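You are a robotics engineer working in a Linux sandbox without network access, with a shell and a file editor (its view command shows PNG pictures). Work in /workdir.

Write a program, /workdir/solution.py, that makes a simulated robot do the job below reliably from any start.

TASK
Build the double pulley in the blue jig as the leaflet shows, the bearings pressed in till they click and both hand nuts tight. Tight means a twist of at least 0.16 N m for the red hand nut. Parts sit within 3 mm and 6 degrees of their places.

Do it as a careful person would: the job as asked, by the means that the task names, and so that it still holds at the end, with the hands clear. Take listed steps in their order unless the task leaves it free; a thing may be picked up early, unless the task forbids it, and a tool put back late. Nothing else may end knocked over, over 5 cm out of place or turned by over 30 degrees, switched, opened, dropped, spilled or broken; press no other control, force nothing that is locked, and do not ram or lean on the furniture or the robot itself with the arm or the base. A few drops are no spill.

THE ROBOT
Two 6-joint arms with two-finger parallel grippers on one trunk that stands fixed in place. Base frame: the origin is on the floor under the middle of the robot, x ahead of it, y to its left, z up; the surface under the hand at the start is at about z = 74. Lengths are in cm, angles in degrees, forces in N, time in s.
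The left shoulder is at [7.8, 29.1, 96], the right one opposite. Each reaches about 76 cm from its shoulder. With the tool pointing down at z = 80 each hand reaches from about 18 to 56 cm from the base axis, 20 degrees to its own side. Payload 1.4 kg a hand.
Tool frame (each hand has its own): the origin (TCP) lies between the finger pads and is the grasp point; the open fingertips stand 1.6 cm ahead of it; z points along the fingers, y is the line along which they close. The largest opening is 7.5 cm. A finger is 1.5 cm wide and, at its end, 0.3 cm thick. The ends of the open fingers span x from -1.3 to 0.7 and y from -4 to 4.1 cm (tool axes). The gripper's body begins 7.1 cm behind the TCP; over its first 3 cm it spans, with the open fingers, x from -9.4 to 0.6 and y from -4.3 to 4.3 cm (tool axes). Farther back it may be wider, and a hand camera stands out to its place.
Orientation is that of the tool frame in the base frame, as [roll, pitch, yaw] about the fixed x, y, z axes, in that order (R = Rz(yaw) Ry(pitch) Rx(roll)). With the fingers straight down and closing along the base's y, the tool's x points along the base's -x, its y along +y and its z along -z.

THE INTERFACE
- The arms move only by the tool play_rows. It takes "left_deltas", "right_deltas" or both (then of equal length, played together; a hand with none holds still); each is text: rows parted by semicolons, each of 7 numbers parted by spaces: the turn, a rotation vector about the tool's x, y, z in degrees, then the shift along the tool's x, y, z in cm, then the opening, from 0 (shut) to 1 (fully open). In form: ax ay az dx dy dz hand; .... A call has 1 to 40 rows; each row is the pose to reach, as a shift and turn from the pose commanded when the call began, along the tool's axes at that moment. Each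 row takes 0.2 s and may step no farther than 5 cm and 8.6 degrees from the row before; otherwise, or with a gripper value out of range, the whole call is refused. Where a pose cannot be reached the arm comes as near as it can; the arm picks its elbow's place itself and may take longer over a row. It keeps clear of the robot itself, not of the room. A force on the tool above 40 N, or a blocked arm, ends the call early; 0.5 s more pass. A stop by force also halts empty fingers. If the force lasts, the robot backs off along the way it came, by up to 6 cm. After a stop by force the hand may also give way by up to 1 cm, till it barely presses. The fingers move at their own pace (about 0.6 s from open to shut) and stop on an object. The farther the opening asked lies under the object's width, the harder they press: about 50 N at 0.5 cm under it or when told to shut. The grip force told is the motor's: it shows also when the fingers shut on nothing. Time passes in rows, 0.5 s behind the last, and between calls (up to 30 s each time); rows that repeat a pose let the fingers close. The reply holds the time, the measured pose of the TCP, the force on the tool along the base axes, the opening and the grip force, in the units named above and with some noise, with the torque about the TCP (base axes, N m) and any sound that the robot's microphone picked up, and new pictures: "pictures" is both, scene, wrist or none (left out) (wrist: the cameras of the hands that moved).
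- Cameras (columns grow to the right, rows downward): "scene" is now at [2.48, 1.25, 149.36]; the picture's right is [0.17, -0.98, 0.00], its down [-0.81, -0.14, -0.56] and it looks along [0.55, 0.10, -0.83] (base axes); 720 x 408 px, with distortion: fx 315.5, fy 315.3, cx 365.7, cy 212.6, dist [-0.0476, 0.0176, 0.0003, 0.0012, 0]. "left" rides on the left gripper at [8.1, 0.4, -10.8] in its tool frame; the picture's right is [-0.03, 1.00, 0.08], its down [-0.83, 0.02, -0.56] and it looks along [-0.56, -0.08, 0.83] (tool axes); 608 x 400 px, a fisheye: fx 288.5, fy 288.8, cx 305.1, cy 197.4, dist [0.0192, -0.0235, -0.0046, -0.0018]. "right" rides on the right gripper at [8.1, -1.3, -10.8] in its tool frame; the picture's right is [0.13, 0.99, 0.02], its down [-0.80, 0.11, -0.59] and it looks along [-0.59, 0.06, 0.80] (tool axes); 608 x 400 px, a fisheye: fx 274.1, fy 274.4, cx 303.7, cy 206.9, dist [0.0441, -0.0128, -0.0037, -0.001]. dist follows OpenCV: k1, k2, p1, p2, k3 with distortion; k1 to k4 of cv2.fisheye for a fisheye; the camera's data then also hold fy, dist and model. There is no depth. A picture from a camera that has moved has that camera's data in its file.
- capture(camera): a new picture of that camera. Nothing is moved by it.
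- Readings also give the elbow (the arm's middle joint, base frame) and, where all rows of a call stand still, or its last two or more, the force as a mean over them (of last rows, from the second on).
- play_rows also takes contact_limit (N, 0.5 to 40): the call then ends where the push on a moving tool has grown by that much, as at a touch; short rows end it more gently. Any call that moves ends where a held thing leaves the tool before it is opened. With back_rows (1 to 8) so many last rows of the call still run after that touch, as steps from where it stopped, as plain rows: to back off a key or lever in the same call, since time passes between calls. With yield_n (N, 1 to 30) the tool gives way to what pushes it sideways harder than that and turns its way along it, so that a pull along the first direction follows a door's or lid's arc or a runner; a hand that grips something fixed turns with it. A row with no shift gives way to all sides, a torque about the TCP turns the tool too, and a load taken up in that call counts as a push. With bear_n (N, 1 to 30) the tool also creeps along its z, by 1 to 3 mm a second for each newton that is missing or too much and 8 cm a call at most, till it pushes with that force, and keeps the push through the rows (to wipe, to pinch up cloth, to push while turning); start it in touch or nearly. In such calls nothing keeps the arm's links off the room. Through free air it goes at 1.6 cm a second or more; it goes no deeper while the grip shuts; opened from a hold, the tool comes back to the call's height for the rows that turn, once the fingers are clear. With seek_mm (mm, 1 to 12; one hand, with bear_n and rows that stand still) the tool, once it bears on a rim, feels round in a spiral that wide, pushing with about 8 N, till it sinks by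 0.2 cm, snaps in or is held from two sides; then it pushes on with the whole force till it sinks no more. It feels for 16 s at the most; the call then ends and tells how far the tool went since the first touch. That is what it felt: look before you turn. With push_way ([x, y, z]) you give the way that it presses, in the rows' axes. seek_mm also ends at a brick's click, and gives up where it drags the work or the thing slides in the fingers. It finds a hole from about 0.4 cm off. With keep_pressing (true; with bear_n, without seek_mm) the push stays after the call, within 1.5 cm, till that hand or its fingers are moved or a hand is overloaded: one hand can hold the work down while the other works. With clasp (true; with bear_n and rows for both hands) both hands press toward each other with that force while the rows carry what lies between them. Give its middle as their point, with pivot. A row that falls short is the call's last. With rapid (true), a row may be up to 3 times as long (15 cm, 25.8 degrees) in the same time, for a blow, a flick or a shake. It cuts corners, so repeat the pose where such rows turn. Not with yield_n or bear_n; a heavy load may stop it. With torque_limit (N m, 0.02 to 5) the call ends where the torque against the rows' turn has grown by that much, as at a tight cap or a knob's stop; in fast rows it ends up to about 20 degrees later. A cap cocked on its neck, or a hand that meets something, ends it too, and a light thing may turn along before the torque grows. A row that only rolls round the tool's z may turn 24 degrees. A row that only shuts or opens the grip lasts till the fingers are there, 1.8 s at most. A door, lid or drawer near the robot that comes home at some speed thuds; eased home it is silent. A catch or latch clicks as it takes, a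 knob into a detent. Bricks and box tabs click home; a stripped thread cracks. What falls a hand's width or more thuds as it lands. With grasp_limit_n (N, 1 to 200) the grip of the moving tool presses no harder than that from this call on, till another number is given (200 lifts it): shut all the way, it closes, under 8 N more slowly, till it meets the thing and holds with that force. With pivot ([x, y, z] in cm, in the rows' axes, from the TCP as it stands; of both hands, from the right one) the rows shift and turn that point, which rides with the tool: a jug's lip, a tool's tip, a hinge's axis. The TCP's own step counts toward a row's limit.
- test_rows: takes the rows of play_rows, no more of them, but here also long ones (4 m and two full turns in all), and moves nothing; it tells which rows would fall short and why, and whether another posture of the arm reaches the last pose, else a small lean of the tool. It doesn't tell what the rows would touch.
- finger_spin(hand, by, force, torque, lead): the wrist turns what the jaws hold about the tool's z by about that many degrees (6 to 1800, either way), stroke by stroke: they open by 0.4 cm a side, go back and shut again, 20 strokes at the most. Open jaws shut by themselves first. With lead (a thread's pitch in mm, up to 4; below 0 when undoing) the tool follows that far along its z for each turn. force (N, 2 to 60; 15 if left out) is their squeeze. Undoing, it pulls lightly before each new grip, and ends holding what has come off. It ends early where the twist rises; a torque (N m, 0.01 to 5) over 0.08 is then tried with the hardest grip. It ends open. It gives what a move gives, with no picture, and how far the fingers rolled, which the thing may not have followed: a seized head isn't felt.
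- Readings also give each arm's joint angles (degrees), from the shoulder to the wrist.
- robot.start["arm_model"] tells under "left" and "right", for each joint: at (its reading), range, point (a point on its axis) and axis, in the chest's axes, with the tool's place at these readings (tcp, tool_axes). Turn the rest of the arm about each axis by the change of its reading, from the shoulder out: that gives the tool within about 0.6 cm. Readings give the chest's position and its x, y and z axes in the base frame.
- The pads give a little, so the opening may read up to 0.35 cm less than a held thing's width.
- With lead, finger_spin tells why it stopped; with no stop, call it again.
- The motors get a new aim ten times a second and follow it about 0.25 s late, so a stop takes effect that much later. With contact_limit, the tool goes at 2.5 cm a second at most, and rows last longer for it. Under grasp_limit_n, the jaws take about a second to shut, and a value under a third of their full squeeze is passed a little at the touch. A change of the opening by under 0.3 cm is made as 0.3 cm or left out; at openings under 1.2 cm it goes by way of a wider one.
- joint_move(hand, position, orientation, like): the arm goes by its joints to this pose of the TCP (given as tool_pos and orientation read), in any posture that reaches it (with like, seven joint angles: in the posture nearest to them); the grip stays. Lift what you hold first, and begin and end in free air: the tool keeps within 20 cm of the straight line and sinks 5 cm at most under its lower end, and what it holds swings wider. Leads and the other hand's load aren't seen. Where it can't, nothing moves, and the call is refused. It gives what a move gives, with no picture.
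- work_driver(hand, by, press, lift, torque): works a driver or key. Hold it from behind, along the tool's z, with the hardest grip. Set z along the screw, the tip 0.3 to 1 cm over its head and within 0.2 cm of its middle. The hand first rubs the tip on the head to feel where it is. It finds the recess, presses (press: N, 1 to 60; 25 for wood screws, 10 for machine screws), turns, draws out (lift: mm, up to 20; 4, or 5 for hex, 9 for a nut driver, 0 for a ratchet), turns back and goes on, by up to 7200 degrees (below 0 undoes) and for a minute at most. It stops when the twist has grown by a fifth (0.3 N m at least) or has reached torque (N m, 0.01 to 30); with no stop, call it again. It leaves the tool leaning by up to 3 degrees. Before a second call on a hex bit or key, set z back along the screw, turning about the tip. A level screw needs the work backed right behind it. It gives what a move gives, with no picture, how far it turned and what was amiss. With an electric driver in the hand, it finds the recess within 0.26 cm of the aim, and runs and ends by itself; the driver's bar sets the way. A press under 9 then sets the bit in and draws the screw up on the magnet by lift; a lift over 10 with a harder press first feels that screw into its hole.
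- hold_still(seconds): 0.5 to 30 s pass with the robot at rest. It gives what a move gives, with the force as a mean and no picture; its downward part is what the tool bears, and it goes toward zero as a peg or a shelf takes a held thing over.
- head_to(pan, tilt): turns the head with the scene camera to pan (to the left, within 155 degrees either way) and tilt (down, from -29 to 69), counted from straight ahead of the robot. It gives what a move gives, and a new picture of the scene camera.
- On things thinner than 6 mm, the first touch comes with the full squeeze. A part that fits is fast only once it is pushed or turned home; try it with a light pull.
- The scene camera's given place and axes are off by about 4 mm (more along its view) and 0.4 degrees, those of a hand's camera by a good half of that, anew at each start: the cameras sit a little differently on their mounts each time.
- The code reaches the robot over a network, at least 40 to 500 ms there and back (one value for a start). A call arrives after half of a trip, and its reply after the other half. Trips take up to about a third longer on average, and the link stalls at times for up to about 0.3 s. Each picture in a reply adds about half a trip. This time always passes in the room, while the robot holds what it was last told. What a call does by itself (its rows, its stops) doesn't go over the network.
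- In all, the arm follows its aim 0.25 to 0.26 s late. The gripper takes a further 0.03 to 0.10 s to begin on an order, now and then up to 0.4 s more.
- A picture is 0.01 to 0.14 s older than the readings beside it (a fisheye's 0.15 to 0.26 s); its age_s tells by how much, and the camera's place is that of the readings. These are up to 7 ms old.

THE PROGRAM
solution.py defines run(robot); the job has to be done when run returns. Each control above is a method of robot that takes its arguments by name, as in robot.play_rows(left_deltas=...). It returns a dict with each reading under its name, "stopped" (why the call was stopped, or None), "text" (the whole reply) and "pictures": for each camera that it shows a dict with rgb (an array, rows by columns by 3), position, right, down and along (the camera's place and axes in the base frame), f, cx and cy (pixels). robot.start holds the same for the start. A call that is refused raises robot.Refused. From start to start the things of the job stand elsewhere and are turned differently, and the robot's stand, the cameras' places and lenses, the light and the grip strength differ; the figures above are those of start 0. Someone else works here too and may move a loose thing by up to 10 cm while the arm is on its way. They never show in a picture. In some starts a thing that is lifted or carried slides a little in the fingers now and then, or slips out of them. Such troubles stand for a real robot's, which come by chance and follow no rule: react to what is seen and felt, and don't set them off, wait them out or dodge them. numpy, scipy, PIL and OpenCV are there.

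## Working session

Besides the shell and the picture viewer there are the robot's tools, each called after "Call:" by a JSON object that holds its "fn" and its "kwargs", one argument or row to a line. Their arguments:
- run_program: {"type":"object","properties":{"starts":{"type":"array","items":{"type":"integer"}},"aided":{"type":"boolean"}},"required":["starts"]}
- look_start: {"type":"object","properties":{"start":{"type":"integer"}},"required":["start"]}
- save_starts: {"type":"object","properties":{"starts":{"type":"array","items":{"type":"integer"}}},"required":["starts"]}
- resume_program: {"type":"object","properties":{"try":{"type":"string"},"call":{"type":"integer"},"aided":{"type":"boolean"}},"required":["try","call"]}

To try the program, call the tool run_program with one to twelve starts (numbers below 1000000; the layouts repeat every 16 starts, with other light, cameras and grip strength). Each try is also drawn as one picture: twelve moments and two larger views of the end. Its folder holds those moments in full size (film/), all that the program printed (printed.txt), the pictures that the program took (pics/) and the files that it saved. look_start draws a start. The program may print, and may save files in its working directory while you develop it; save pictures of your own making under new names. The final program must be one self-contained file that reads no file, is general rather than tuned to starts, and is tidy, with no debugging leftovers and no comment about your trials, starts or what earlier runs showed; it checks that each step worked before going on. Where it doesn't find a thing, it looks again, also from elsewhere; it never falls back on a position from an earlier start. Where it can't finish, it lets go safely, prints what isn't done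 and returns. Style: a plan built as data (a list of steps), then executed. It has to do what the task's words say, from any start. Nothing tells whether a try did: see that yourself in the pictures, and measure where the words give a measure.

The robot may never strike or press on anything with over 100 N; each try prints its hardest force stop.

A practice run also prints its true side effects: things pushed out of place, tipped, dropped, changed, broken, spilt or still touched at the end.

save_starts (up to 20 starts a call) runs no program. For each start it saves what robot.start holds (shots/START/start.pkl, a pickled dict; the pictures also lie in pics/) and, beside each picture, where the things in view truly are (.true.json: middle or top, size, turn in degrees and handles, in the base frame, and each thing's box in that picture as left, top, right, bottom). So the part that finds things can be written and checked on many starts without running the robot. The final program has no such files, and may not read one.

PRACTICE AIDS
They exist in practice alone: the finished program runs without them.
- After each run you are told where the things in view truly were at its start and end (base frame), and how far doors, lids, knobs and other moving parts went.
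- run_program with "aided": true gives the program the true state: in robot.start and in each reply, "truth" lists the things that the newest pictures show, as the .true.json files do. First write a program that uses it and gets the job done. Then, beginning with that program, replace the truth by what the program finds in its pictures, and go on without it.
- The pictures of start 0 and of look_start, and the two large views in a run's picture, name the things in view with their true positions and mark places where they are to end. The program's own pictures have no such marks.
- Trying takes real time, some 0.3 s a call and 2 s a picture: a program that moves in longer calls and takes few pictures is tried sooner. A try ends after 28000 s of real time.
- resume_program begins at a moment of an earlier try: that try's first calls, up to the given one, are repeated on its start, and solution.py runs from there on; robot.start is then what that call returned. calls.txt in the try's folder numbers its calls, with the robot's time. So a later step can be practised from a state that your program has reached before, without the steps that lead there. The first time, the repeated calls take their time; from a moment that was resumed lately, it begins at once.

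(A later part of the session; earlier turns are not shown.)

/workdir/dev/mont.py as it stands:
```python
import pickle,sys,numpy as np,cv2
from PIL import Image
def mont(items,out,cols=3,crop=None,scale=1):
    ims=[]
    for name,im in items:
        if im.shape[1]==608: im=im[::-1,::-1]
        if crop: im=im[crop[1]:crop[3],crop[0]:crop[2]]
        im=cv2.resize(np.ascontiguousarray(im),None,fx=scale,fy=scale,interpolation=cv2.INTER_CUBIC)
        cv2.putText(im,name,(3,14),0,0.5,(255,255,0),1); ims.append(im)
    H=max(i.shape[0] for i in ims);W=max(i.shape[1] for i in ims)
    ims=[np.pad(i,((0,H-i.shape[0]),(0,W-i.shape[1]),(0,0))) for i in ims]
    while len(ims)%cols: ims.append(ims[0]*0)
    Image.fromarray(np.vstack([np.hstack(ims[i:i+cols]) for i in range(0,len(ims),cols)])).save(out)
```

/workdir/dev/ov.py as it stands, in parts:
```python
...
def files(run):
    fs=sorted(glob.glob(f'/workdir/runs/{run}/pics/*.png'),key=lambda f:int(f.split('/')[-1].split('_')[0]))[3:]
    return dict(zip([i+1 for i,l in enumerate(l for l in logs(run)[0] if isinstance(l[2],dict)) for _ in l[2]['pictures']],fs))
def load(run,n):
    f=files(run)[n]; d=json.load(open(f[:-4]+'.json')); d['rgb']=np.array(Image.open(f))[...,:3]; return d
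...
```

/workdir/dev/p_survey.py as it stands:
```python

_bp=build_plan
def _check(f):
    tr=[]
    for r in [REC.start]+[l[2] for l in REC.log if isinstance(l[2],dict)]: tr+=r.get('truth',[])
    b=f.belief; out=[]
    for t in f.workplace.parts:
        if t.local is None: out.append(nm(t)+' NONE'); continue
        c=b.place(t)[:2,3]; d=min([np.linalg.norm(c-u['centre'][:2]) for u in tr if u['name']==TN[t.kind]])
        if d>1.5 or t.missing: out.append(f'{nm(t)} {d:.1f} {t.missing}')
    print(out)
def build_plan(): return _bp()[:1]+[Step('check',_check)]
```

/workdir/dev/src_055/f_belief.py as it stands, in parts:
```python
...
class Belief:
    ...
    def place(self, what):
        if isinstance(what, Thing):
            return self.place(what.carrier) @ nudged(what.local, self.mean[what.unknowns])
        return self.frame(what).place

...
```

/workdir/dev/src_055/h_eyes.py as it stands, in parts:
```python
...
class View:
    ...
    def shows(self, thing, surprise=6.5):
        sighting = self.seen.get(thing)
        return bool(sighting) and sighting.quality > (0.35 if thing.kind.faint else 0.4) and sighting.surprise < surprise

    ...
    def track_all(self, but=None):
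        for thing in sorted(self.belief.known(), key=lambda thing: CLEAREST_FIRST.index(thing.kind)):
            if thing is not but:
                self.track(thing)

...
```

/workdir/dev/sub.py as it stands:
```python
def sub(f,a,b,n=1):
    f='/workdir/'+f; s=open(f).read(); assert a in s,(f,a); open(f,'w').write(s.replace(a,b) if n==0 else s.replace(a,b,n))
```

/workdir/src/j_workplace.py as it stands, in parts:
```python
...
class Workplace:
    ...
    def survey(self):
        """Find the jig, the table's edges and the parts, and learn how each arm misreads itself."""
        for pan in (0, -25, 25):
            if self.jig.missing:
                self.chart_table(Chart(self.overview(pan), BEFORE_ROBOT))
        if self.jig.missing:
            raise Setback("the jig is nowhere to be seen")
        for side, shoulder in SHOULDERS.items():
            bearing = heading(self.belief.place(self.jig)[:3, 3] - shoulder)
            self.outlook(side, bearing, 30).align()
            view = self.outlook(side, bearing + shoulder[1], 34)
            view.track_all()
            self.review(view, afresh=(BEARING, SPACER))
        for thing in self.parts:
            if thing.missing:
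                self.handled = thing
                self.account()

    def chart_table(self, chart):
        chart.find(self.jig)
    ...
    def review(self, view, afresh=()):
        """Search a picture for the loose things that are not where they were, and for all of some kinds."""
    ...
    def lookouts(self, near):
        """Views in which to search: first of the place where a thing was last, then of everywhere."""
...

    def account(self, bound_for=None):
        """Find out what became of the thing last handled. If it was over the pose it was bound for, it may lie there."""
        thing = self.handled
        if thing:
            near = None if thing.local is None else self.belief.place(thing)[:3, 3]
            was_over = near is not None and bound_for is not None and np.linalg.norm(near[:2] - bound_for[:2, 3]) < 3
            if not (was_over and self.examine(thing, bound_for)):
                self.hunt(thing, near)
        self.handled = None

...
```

Call:
{"fn": "run_program", "kwargs": {
  "starts": [246,200,201,205,207,224,225,231,232,220],
  "aided": true
}}

```text
start 246: the program ran to its end; ended at 208 s after 57 calls; force stops 0; side effects: none; picture: runs/057_start246/film.png
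truly, at the start (base frame, cm): studded side plate middle [54.4, 37.3, 76.4], turned -11.0 degrees; orange cable guard middle [33.5, 27.4, 75.3], turned -29.0 degrees; drilled side plate middle [51.9, -21.8, 74.6], turned -65.0 degrees; brass bush middle [46.6, 24.7, 74.3], turned -55.0 degrees; black pulley wheel middle [37.9, 35.9, 74.3], turned -4.0 degrees; white spacer middle [45.1, 19.1, 73.7], turned 48.0 degrees; brass bush middle [31.6, 13.5, 74.3], turned 45.0 degrees; black pulley wheel middle [39.2, -21.2, 74.3], turned 107.0 degrees; white spacer middle [36.7, -9.8, 73.7], turned -110.0 degrees; ball bearing middle [53.0, 8.3, 73.7], turned -149.0 degrees; red hand nut middle [32.4, -31.2, 74.4], turned -173.0 degrees; ball bearing middle [30.9, 8.6, 73.7], turned -105.0 degrees; red hand nut middle [33.0, 0.2, 74.4], turned 67.0 degrees; plate rest middle [52.2, -22.2, 73.8], turned -92.0 degrees
truly, at the end (base frame, cm): studded side plate middle [54.4, 37.3, 76.4], turned -11.0 degrees; orange cable guard middle [33.5, 27.4, 75.3], turned -29.0 degrees; drilled side plate middle [51.9, -21.8, 74.6], turned -65.0 degrees; brass bush middle [46.6, 24.7, 74.3], turned -55.0 degrees; black pulley wheel middle [37.9, 35.9, 74.3], turned -4.0 degrees; white spacer middle [45.1, 19.1, 73.7], turned 48.0 degrees; brass bush middle [31.6, 13.5, 74.3], turned 45.0 degrees; black pulley wheel middle [39.2, -21.2, 74.3], turned 107.0 degrees; white spacer middle [36.7, -9.8, 73.7], turned -110.0 degrees; ball bearing middle [59.9, 11.5, 73.7], turned -150.0 degrees; red hand nut middle [32.4, -31.2, 74.4], turned -173.0 degrees; ball bearing middle [30.9, 8.6, 73.7], turned -105.0 degrees; red hand nut middle [33.0, 0.2, 74.4], turned 67.0 degrees; leaflet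 middle [72.0, 3.9, 86.0], turned -99.0 degrees; plate rest middle [52.2, -22.2, 73.8], turned -92.0 degrees
[]
The pulley is built.

start 200: the program ran to its end; ended at 117 s after 29 calls; force stops 0; side effects: none; picture: runs/057_start200/film.png
truly, at the start (base frame, cm): studded side plate middle [66.8, 33.8, 77.0], turned -128.0 degrees; orange cable guard middle [30.2, -15.1, 75.9], turned -159.0 degrees; drilled side plate middle [60.1, -16.7, 75.4], turned 82.0 degrees; brass bush middle [33.4, 15.8, 75.0], turned -142.0 degrees; black pulley wheel middle [46.8, 42.7, 75.0], turned 137.0 degrees; white spacer middle [35.1, 37.6, 74.5], turned -62.0 degrees; brass bush middle [37.2, -14.2, 75.0], turned 122.0 degrees; black pulley wheel middle [36.6, -21.2, 75.0], turned 63.0 degrees; white spacer middle [58.5, 8.2, 74.5], turned 152.0 degrees; ball bearing middle [35.5, 28.4, 74.5], turned 117.0 degrees; red hand nut middle [37.0, 3.3, 75.1], turned 159.0 degrees; ball bearing middle [45.5, 15.9, 74.5], turned 85.0 degrees; red hand nut middle [34.2, -4.9, 75.1], turned 68.0 degrees; plate rest middle [59.9, -17.2, 74.6], turned -73.0 degrees
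truly, at the end (base frame, cm): studded side plate middle [66.8, 33.8, 77.0], turned -128.0 degrees; orange cable guard middle [30.2, -15.1, 75.9], turned -159.0 degrees; drilled side plate middle [60.1, -16.7, 75.4], turned 82.0 degrees; brass bush middle [33.4, 15.8, 75.0], turned -142.0 degrees; black pulley wheel middle [46.8, 42.7, 75.0], turned 137.0 degrees; white spacer middle [35.1, 37.6, 74.5], turned -62.0 degrees; brass bush middle [37.2, -14.2, 75.0], turned 122.0 degrees; black pulley wheel middle [36.6, -21.2, 75.0], turned 63.0 degrees; white spacer middle [58.5, 8.2, 74.5], turned 152.0 degrees; ball bearing middle [35.5, 28.4, 74.5], turned 117.0 degrees; red hand nut middle [37.0, 3.3, 75.1], turned 159.0 degrees; ball bearing middle [45.5, 15.9, 74.5], turned 85.0 degrees; red hand nut middle [34.2, -4.9, 75.1], turned 68.0 degrees; leaflet middle [76.2, 3.2, 87.5], turned -92.0 degrees; plate rest middle [59.9, -17.2, 74.6], turned -73.0 degrees
[]
The pulley is built.

start 201: the program ran to its end; ended at 105 s after 29 calls; force stops 0; side effects: none; picture: runs/057_start201/film.png
truly, at the start (base frame, cm): studded side plate middle [52.0, 30.8, 77.1], turned -97.0 degrees; orange cable guard middle [37.4, 19.7, 76.0], turned 158.0 degrees; drilled side plate middle [52.3, -17.6, 75.4], turned 67.0 degrees; brass bush middle [62.4, -11.5, 75.0], turned 118.0 degrees; black pulley wheel middle [34.2, 45.5, 75.0], turned 124.0 degrees; white spacer middle [62.1, 12.8, 74.4], turned -29.0 degrees; brass bush middle [39.9, 28.1, 75.0], turned 126.0 degrees; black pulley wheel middle [44.4, -28.3, 75.0], turned -54.0 degrees; white spacer middle [31.0, -11.7, 74.4], turned -6.0 degrees; ball bearing middle [60.5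, 7.3, 74.4], turned -84.0 degrees; red hand nut middle [33.0, 31.4, 75.1], turned -13.0 degrees; ball bearing middle [33.3, -24.6, 74.4], turned -165.0 degrees; red hand nut middle [31.0, 9.7, 75.1], turned -86.0 degrees; plate rest middle [52.8, -17.6, 74.6], turned -122.0 degrees
truly, at the end (base frame, cm): studded side plate middle [52.0, 30.8, 77.1], turned -97.0 degrees; orange cable guard middle [37.4, 19.7, 76.0], turned 158.0 degrees; drilled side plate middle [52.3, -17.6, 75.4], turned 67.0 degrees; brass bush middle [62.4, -11.5, 75.0], turned 118.0 degrees; black pulley wheel middle [34.2, 45.5, 75.0], turned 124.0 degrees; white spacer middle [62.1, 12.8, 74.4], turned -29.0 degrees; brass bush middle [39.9, 28.1, 75.0], turned 126.0 degrees; black pulley wheel middle [44.4, -28.3, 75.0], turned -54.0 degrees; white spacer middle [31.0, -11.7, 74.4], turned -6.0 degrees; ball bearing middle [60.5, 7.3, 74.4], turned -84.0 degrees; red hand nut middle [33.0, 31.4, 75.1], turned -13.0 degrees; ball bearing middle [33.3, -24.6, 74.4], turned -165.0 degrees; red hand nut middle [31.0, 9.7, 75.1], turned -86.0 degrees; leaflet middle [80.5, 8.2, 86.2], turned -82.0 degrees; plate rest middle [52.8, -17.6, 74.6], turned -122.0 degrees
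[]
The pulley is built.

start 205: the program ran to its end; ended at 103 s after 29 calls; force stops 0; side effects: none; picture: runs/057_start205/film.png
truly, at the start (base frame, cm): studded side plate middle [61.2, 44.2, 76.4], turned 138.0 degrees; orange cable guard middle [49.7, 25.5, 75.3], turned 74.0 degrees; drilled side plate middle [64.1, -8.1, 74.5], turned 35.0 degrees; brass bush middle [41.1, 36.3, 74.3], turned -64.0 degrees; black pulley wheel middle [68.6, 25.7, 74.3], turned -165.0 degrees; white spacer middle [44.9, 4.3, 73.7], turned -12.0 degrees; brass bush middle [36.4, 26.2, 74.3], turned 148.0 degrees; black pulley wheel middle [66.5, 10.2, 74.3], turned -104.0 degrees; white spacer middle [49.2, 33.3, 73.7], turned -104.0 degrees; ball bearing middle [46.7, -26.0, 73.7], turned -76.0 degrees; red hand nut middle [41.6, 46.5, 74.4], turned -18.0 degrees; ball bearing middle [33.6, 4.4, 73.7], turned -39.0 degrees; red hand nut middle [44.8, -5.5, 74.4], turned -135.0 degrees
truly, at the end (base frame, cm): studded side plate middle [61.2, 44.2, 76.4], turned 138.0 degrees; orange cable guard middle [49.7, 25.5, 75.3], turned 74.0 degrees; drilled side plate middle [64.1, -8.1, 74.5], turned 35.0 degrees; brass bush middle [41.1, 36.3, 74.3], turned -64.0 degrees; black pulley wheel middle [68.6, 25.7, 74.3], turned -165.0 degrees; white spacer middle [44.9, 4.3, 73.7], turned -12.0 degrees; brass bush middle [36.4, 26.2, 74.3], turned 148.0 degrees; black pulley wheel middle [66.5, 10.2, 74.3], turned -104.0 degrees; white spacer middle [49.2, 33.3, 73.7], turned -104.0 degrees; ball bearing middle [46.7, -26.0, 73.7], turned -76.0 degrees; red hand nut middle [41.6, 46.5, 74.4], turned -18.0 degrees; ball bearing middle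 [33.6, 4.4, 73.7], turned -39.0 degrees; red hand nut middle [44.8, -5.5, 74.4], turned -135.0 degrees; leaflet middle [86.6, 9.5, 86.2], turned -89.0 degrees
[]
The pulley is built.

start 207: the program ran to its end; ended at 107 s after 29 calls; force stops 0; side effects: none; picture: runs/057_start207/film.png
truly, at the start (base frame, cm): studded side plate middle [49.1, 34.9, 76.6], turned 102.0 degrees; orange cable guard middle [52.0, -11.4, 75.5], turned 174.0 degrees; drilled side plate middle [63.2, -16.5, 75.0], turned 132.0 degrees; brass bush middle [37.0, 5.4, 74.6], turned 106.0 degrees; black pulley wheel middle [36.2, 39.8, 74.6], turned -69.0 degrees; white spacer middle [43.2, 4.9, 74.1], turned -174.0 degrees; brass bush middle [58.1, -4.6, 74.6], turned -1.0 degrees; black pulley wheel middle [44.2, -22.6, 74.6], turned -109.0 degrees; white spacer middle [53.9, 22.5, 74.1], turned 79.0 degrees; ball bearing middle [39.8, 10.9, 74.1], turned -81.0 degrees; red hand nut middle [28.0, 23.8, 74.7], turned -133.0 degrees; ball bearing middle [34.5, 23.4, 74.1], turned -42.0 degrees; red hand nut middle [38.3, -3.1, 74.7], turned 136.0 degrees
truly, at the end (base frame, cm): studded side plate middle [49.1, 34.9, 76.6], turned 102.0 degrees; orange cable guard middle [52.0, -11.4, 75.5], turned 174.0 degrees; drilled side plate middle [63.2, -16.5, 75.0], turned 132.0 degrees; brass bush middle [37.0, 5.4, 74.6], turned 106.0 degrees; black pulley wheel middle [36.2, 39.8, 74.6], turned -69.0 degrees; white spacer middle [43.2, 4.9, 74.1], turned -174.0 degrees; brass bush middle [58.1, -4.6, 74.6], turned -1.0 degrees; black pulley wheel middle [44.2, -22.6, 74.6], turned -109.0 degrees; white spacer middle [53.9, 22.5, 74.1], turned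 79.0 degrees; ball bearing middle [39.8, 10.9, 74.1], turned -81.0 degrees; red hand nut middle [28.0, 23.8, 74.7], turned -133.0 degrees; ball bearing middle [34.5, 23.4, 74.1], turned -42.0 degrees; red hand nut middle [38.3, -3.1, 74.7], turned 136.0 degrees; plate rest middle [63.3, -16.1, 74.2], turned -48.0 degrees; leaflet middle [72.3, 21.3, 87.1], turned -82.0 degrees
[]
The pulley is built.

start 224: the program ran to its end; ended at 148 s after 43 calls; force stops 0; side effects: none; picture: runs/057_start224/film.png
truly, at the start (base frame, cm): studded side plate middle [39.7, 19.4, 77.1], turned 121.0 degrees; orange cable guard middle [48.9, 30.5, 76.0], turned 45.0 degrees; drilled side plate middle [48.9, -11.9, 75.3], turned 107.0 degrees; brass bush middle [32.6, 12.8, 75.0], turned 42.0 degrees; black pulley wheel middle [58.1, 45.3, 75.0], turned -142.0 degrees; white spacer middle [39.5, 31.9, 74.5], turned -131.0 degrees; brass bush middle [34.1, -6.1, 75.0], turned 139.0 degrees; black pulley wheel middle [46.4, -29.7, 75.0], turned 59.0 degrees; white spacer middle [37.9, 37.4, 74.5], turned -98.0 degrees; ball bearing middle [60.1, 14.0, 74.5], turned 78.0 degrees; red hand nut middle [29.6, 36.0, 75.1], turned -111.0 degrees; ball bearing middle [35.6, -15.3, 74.5], turned 2.0 degrees; red hand nut middle [62.7, -7.7, 75.1], turned 166.0 degrees; plate rest middle [48.3, -11.8, 74.5], turned -70.0 degrees
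truly, at the end (base frame, cm): studded side plate middle [39.7, 19.4, 77.1], turned 121.0 degrees; orange cable guard middle [48.9, 30.5, 76.0], turned 45.0 degrees; drilled side plate middle [48.9, -11.9, 75.3], turned 107.0 degrees; brass bush middle [32.6, 12.8, 75.0], turned 42.0 degrees; black pulley wheel middle [58.1, 45.3, 75.0], turned -142.0 degrees; white spacer middle [39.5, 31.9, 74.5], turned -131.0 degrees; brass bush middle [34.1, -6.1, 75.0], turned 139.0 degrees; black pulley wheel middle [46.4, -29.7, 75.0], turned 59.0 degrees; white spacer middle [37.9, 37.4, 74.5], turned -98.0 degrees; ball bearing middle [60.1, 14.0, 74.5], turned 78.0 degrees; red hand nut middle [29.6, 36.0, 75.1], turned -111.0 degrees; ball bearing middle [35.6, -15.3, 74.5], turned 2.0 degrees; red hand nut middle [62.7, -7.7, 75.1], turned 166.0 degrees
[]
The pulley is built.

start 225: the program ran to its end; ended at 104 s after 29 calls; force stops 0; side effects: none; picture: runs/057_start225/film.png
truly, at the start (base frame, cm): studded side plate middle [68.4, 36.3, 76.5], turned -79.0 degrees; orange cable guard middle [61.0, 4.1, 75.4], turned -94.0 degrees; drilled side plate middle [63.6, -17.7, 74.9], turned 129.0 degrees; brass bush middle [40.8, -10.3, 74.4], turned -8.0 degrees; black pulley wheel middle [37.1, -22.2, 74.5], turned -22.0 degrees; white spacer middle [35.7, -1.6, 73.9], turned 32.0 degrees; brass bush middle [52.2, -15.7, 74.4], turned 50.0 degrees; black pulley wheel middle [51.8, 39.2, 74.5], turned 120.0 degrees; white spacer middle [64.6, -30.4, 73.9], turned 3.0 degrees; ball bearing middle [38.2, 14.8, 73.9], turned -141.0 degrees; red hand nut middle [41.5, 11.4, 74.6], turned -169.0 degrees; ball bearing middle [32.1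, 10.3, 73.9], turned -139.0 degrees; red hand nut middle [27.9, 33.8, 74.6], turned -88.0 degrees
truly, at the end (base frame, cm): orange cable guard middle [61.0, 4.1, 75.4], turned -94.0 degrees; drilled side plate middle [63.6, -17.7, 74.9], turned 129.0 degrees; brass bush middle [40.8, -10.3, 74.4], turned -8.0 degrees; black pulley wheel middle [37.1, -22.2, 74.5], turned -22.0 degrees; white spacer middle [35.7, -1.6, 73.9], turned 32.0 degrees; brass bush middle [52.2, -15.7, 74.4], turned 50.0 degrees; black pulley wheel middle [51.8, 39.2, 74.5], turned 120.0 degrees; white spacer middle [64.6, -30.4, 73.9], turned 3.0 degrees; ball bearing middle [38.2, 14.8, 73.9], turned -141.0 degrees; red hand nut middle [41.5, 11.4, 74.6], turned -169.0 degrees; ball bearing middle [32.1, 10.3, 73.9], turned -139.0 degrees; red hand nut middle [27.9, 33.8, 74.6], turned -88.0 degrees; leaflet middle [79.6, 2.4, 87.0], turned -89.0 degrees; plate rest middle [63.3, -18.0, 74.0], turned -68.0 degrees
[]
The pulley is built.

start 231: the program ran to its end; ended at 98 s after 29 calls; force stops 0; side effects: none; picture: runs/057_start231/film.png
truly, at the start (base frame, cm): studded side plate middle [62.7, 10.7, 76.5], turned -59.0 degrees; orange cable guard middle [67.4, 22.1, 75.4], turned 66.0 degrees; drilled side plate middle [56.0, -21.6, 74.6], turned 129.0 degrees; brass bush middle [55.9, 25.9, 74.4], turned 56.0 degrees; black pulley wheel middle [43.3, 30.3, 74.4], turned -55.0 degrees; white spacer middle [51.3, 18.6, 73.8], turned -113.0 degrees; brass bush middle [57.3, -30.6, 74.4], turned 0.0 degrees; black pulley wheel middle [33.5, -8.5, 74.4], turned 180.0 degrees; white spacer middle [45.8, -1.4, 73.8], turned 109.0 degrees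; ball bearing middle [38.5, -1.7, 73.8], turned 83.0 degrees; red hand nut middle [43.2, 8.5, 74.5], turned 124.0 degrees; ball bearing middle [63.6, 31.6, 73.8], turned 133.0 degrees; red hand nut middle [33.1, 11.1, 74.5], turned 51.0 degrees; yellow weight plate middle [30.7, 82.8, 77.0], turned 7.0 degrees; red weight plate middle [30.2, 87.1, 78.9], turned 7.0 degrees
truly, at the end (base frame, cm): studded side plate middle [62.7, 10.7, 76.5], turned -59.0 degrees; orange cable guard middle [67.4, 22.1, 75.4], turned 66.0 degrees; drilled side plate middle [56.0, -21.6, 74.6], turned 129.0 degrees; brass bush middle [55.9, 25.9, 74.4], turned 56.0 degrees; black pulley wheel middle [43.3, 30.3, 74.4], turned -55.0 degrees; white spacer middle [51.3, 18.6, 73.8], turned -113.0 degrees; brass bush middle [57.3, -30.6, 74.4], turned 0.0 degrees; black pulley wheel middle [33.5, -8.5, 74.4], turned 180.0 degrees; white spacer middle [45.8, -1.4, 73.8], turned 109.0 degrees; ball bearing middle [38.5, -1.7, 73.8], turned 83.0 degrees; red hand nut middle [43.2, 8.5, 74.5], turned 124.0 degrees; ball bearing middle [63.6, 31.6, 73.8], turned 133.0 degrees; red hand nut middle [33.1, 11.1, 74.5], turned 51.0 degrees; leaflet middle [83.3, 12.4, 87.4], turned -81.0 degrees
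[]
The pulley is built.

start 232: the program ran to its end; ended at 106 s after 29 calls; force stops 0; side effects: none; picture: runs/057_start232/film.png
truly, at the start (base frame, cm): studded side plate middle [66.8, 33.8, 77.0], turned -128.0 degrees; orange cable guard middle [30.2, -15.1, 75.9], turned -159.0 degrees; drilled side plate middle [60.1, -16.7, 75.4], turned 82.0 degrees; brass bush middle [33.4, 15.8, 75.0], turned -142.0 degrees; black pulley wheel middle [46.8, 42.7, 75.0], turned 137.0 degrees; white spacer middle [35.1, 37.6, 74.5], turned -62.0 degrees; brass bush middle [37.2, -14.2, 75.0], turned 122.0 degrees; black pulley wheel middle [36.6, -21.2, 75.0], turned 63.0 degrees; white spacer middle [58.5, 8.2, 74.5], turned 152.0 degrees; ball bearing middle [35.5, 28.4, 74.5], turned 117.0 degrees; red hand nut middle [37.0, 3.3, 75.1], turned 159.0 degrees; ball bearing middle [45.5, 15.9, 74.5], turned 85.0 degrees; red hand nut middle [34.2, -4.9, 75.1], turned 68.0 degrees; plate rest middle [59.9, -17.2, 74.6], turned -73.0 degrees
truly, at the end (base frame, cm): studded side plate middle [66.8, 33.8, 77.0], turned -128.0 degrees; orange cable guard middle [30.2, -15.1, 75.9], turned -159.0 degrees; drilled side plate middle [60.1, -16.7, 75.4], turned 82.0 degrees; brass bush middle [33.4, 15.8, 75.0], turned -142.0 degrees; white spacer middle [35.1, 37.6, 74.5], turned -62.0 degrees; brass bush middle [37.2, -14.2, 75.0], turned 122.0 degrees; black pulley wheel middle [36.6, -21.2, 75.0], turned 63.0 degrees; white spacer middle [58.5, 8.2, 74.5], turned 152.0 degrees; ball bearing middle [35.5, 28.4, 74.5], turned 117.0 degrees; red hand nut middle [37.0, 3.3, 75.1], turned 159.0 degrees; ball bearing middle [45.5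, 15.9, 74.5], turned 85.0 degrees; red hand nut middle [34.2, -4.9, 75.1], turned 68.0 degrees; leaflet middle [76.2, 3.2, 87.5], turned -92.0 degrees; plate rest middle [59.9, -17.2, 74.6], turned -73.0 degrees
[]
The pulley is built.

start 220: the program ran to its end; ended at 162 s after 41 calls; force stops 0; side effects: none; picture: runs/057_start220/film.png
truly, at the start (base frame, cm): studded side plate middle [32.8, 25.7, 77.0], turned -94.0 degrees; orange cable guard middle [47.6, 13.4, 76.0], turned 122.0 degrees; drilled side plate middle [58.6, -27.5, 75.4], turned 86.0 degrees; brass bush middle [43.9, -32.7, 75.0], turned 140.0 degrees; black pulley wheel middle [53.7, 28.4, 75.1], turned -82.0 degrees; white spacer middle [33.3, 3.0, 74.5], turned -94.0 degrees; brass bush middle [42.9, 3.6, 75.0], turned 142.0 degrees; black pulley wheel middle [64.6, 0.4, 75.1], turned 144.0 degrees; white spacer middle [55.0, -15.3, 74.5], turned 69.0 degrees; ball bearing middle [57.4, 18.0, 74.5], turned -172.0 degrees; red hand nut middle [37.9, -21.9, 75.1], turned -77.0 degrees; ball bearing middle [49.9, -22.2, 74.5], turned -146.0 degrees; red hand nut middle [51.8, 18.2, 75.1], turned -164.0 degrees; plate rest middle [58.3, -27.1, 74.6], turned -105.0 degrees; yellow weight plate middle [33.6, 79.9, 77.7], turned 5.0 degrees; red weight plate middle [33.8, 82.1, 79.6], turned 2.0 degrees
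truly, at the end (base frame, cm): studded side plate middle [32.8, 25.7, 77.0], turned -94.0 degrees; orange cable guard middle [47.6, 13.4, 76.0], turned 122.0 degrees; drilled side plate middle [58.6, -27.5, 75.4], turned 86.0 degrees; brass bush middle [43.9, -32.7, 75.0], turned 140.0 degrees; black pulley wheel middle [53.7, 28.4, 75.1], turned -82.0 degrees; white spacer middle [33.3, 3.0, 74.5], turned -94.0 degrees; brass bush middle [42.9, 3.6, 75.0], turned 142.0 degrees; black pulley wheel middle [64.6, 0.4, 75.1], turned 144.0 degrees; white spacer middle [55.0, -15.3, 74.5], turned 69.0 degrees; ball bearing middle [55.2, 11.7, 74.5], turned -169.0 degrees; red hand nut middle [37.9, -21.9, 75.1], turned -77.0 degrees; ball bearing middle [49.9, -22.2, 74.5], turned -146.0 degrees; red hand nut middle [51.8, 18.2, 75.1], turned -164.0 degrees; leaflet middle [80.0, 7.3, 87.0], turned -86.0 degrees
[]
The pulley is built.
```

```bash
cd /workdir && head -30 runs/057_start246/trace.txt | cut -c1-170; head -24 runs/057_start220/trace.txt | cut -c1-170; cd dev; python3 - <<'E'
import ov
from mont import mont
it=[]
for run in ('057_start246','057_start220'):
    ns=[n for n in ov.files(run) if 15<n<32][:6]
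    it+=[(f'{run[-3:]} {n}',ov.load(run,n)['rgb']) for n in ns]
mont(it,'v0.png',cols=3,scale=0.8)
E
```

```text
0 STEP find the jig and the parts cpu 1 scale 0.960
9   found bush4 [46.09 24.23 73.68]
9   found bush9 [31.13 13.04 73.68]
9   found bear6 [30.43 8.15 73.68]
9   found bear11 [52.52 7.88 73.68]
9   found spac7 [44.53 18.61 73.68]
9   found spac12 [36.36 -10.18 73.70]
14   found bear6 [30.44 8.16 73.63]
14   found spac7 [36.33 -10.16 73.62]
14   found spac12 [44.55 18.65 73.61]
14   missing ['bear11']
17   found bear11 [52.48 7.91 73.62]
17   examine bear11 [52.48 7.91 73.62]
28   examined False 0.00/t180 0.00/t180 0.00/t0 0.00/t0 0.00/t180 0.00/t180
28   examine bear11 [63.95 -17.67 73.56]
41   examined False 0.19/t47 0.17/t133 0.17/t133 0.09/t47 0.08/t135 0.08/t46
45   found bear11 [59.53 11.12 73.44]
45   examine bear11 [59.53 11.12 73.44]
56   examined True 0.67/t178 0.67/t178 0.67/t178 0.67/t178 0.67/t178 0.67/t2 [59.67 11.09 0.00] t0 TRUE d[-0.2 -0.4 0.3] t0
56 STEP check cpu 51 scale 0.972
0 STEP find the jig and the parts cpu 0 scale 0.960
9   found bush9 [42.89 3.69 74.31]
9   found bear6 [57.27 17.92 74.33]
9   found spac7 [33.43 3.15 74.32]
9   found spac12 [54.96 -15.34 74.30]
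9   missing ['bear11']
14   found bear6 [49.88 -21.99 74.24]
14   found spac7 [33.38 3.08 74.25]
14   found spac12 [54.91 -15.22 74.24]
14   missing ['bear11']
17   missing ['bear11']
17   examine bear11 [57.47 18.07 74.43]
28   examined False 0.00/t180 0.00/t180 0.00/t180 0.00/t180 0.00/t0 0.00/t0
28   examine bear11 [51.26 15.84 74.46]
40   examined True 0.64/t178 0.64/t178 0.63/t2 0.63/t2 0.12/t163 0.10/t17 [55.21 11.71 0.00] t0 TRUE d[0.0 0.0 -0.1] t0
40 STEP check cpu 46 scale 0.933
```

View /workdir/dev/v0.png

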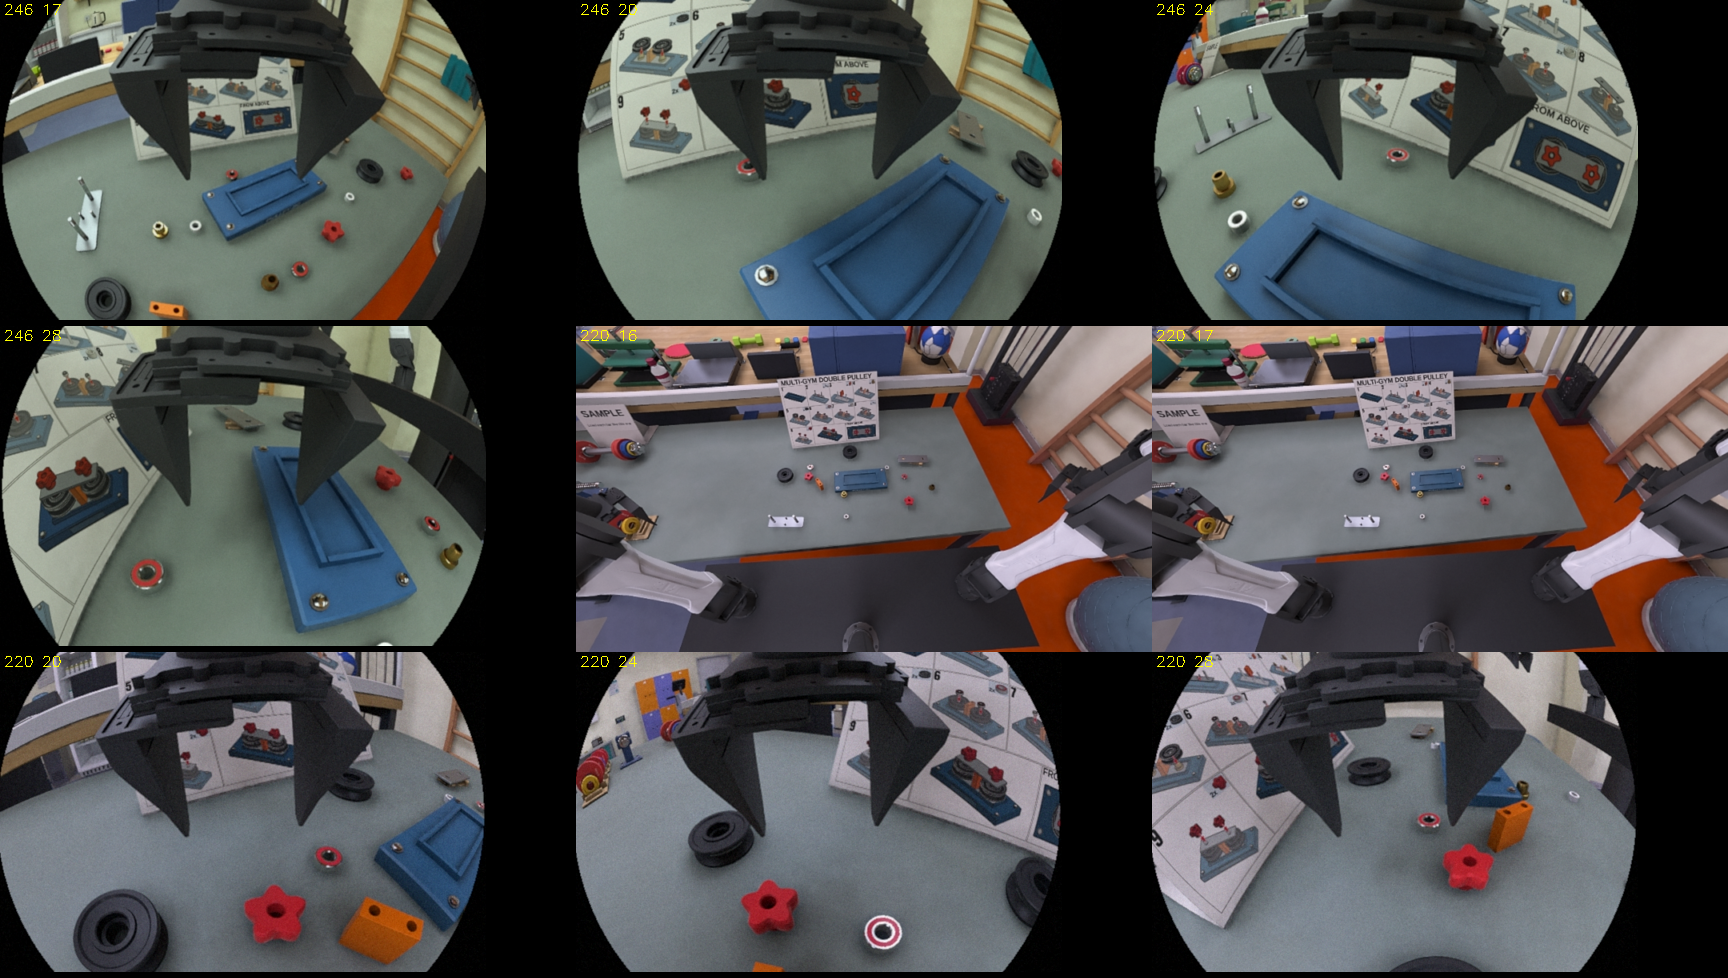

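```bash
cd /workdir && cat > /tmp/ed.py <<'E'
import sys; sys.path.insert(0,'/workdir/dev')
from sub import sub
sub('src/j_workplace.py','''            if thing.missing:
                self.handled = thing
                self.account()

    def chart_table''','''            if thing.missing:
                self.look_around(thing)

    def chart_table''')
sub('src/j_workplace.py','''    def account(self, bound_for=None):''','''    def last_seen(self, thing):
        return None if thing.local is None else self.belief.place(thing)[:3, 3]

    def look_around(self, thing):
        """Look from one place after another until a missing thing shows."""
        for view in self.lookouts(self.last_seen(thing)):
            view.track_all()
            self.review(view)
            if not thing.missing:
                return

    def account(self, bound_for=None):''')
sub('src/j_workplace.py','''            near = None if thing.local is None else self.belief.place(thing)[:3, 3]
''','''            near = self.last_seen(thing)
''')
E
python3 /tmp/ed.py; dev/build.sh dev/p_survey.py
```

```text
2363 solution.py
```

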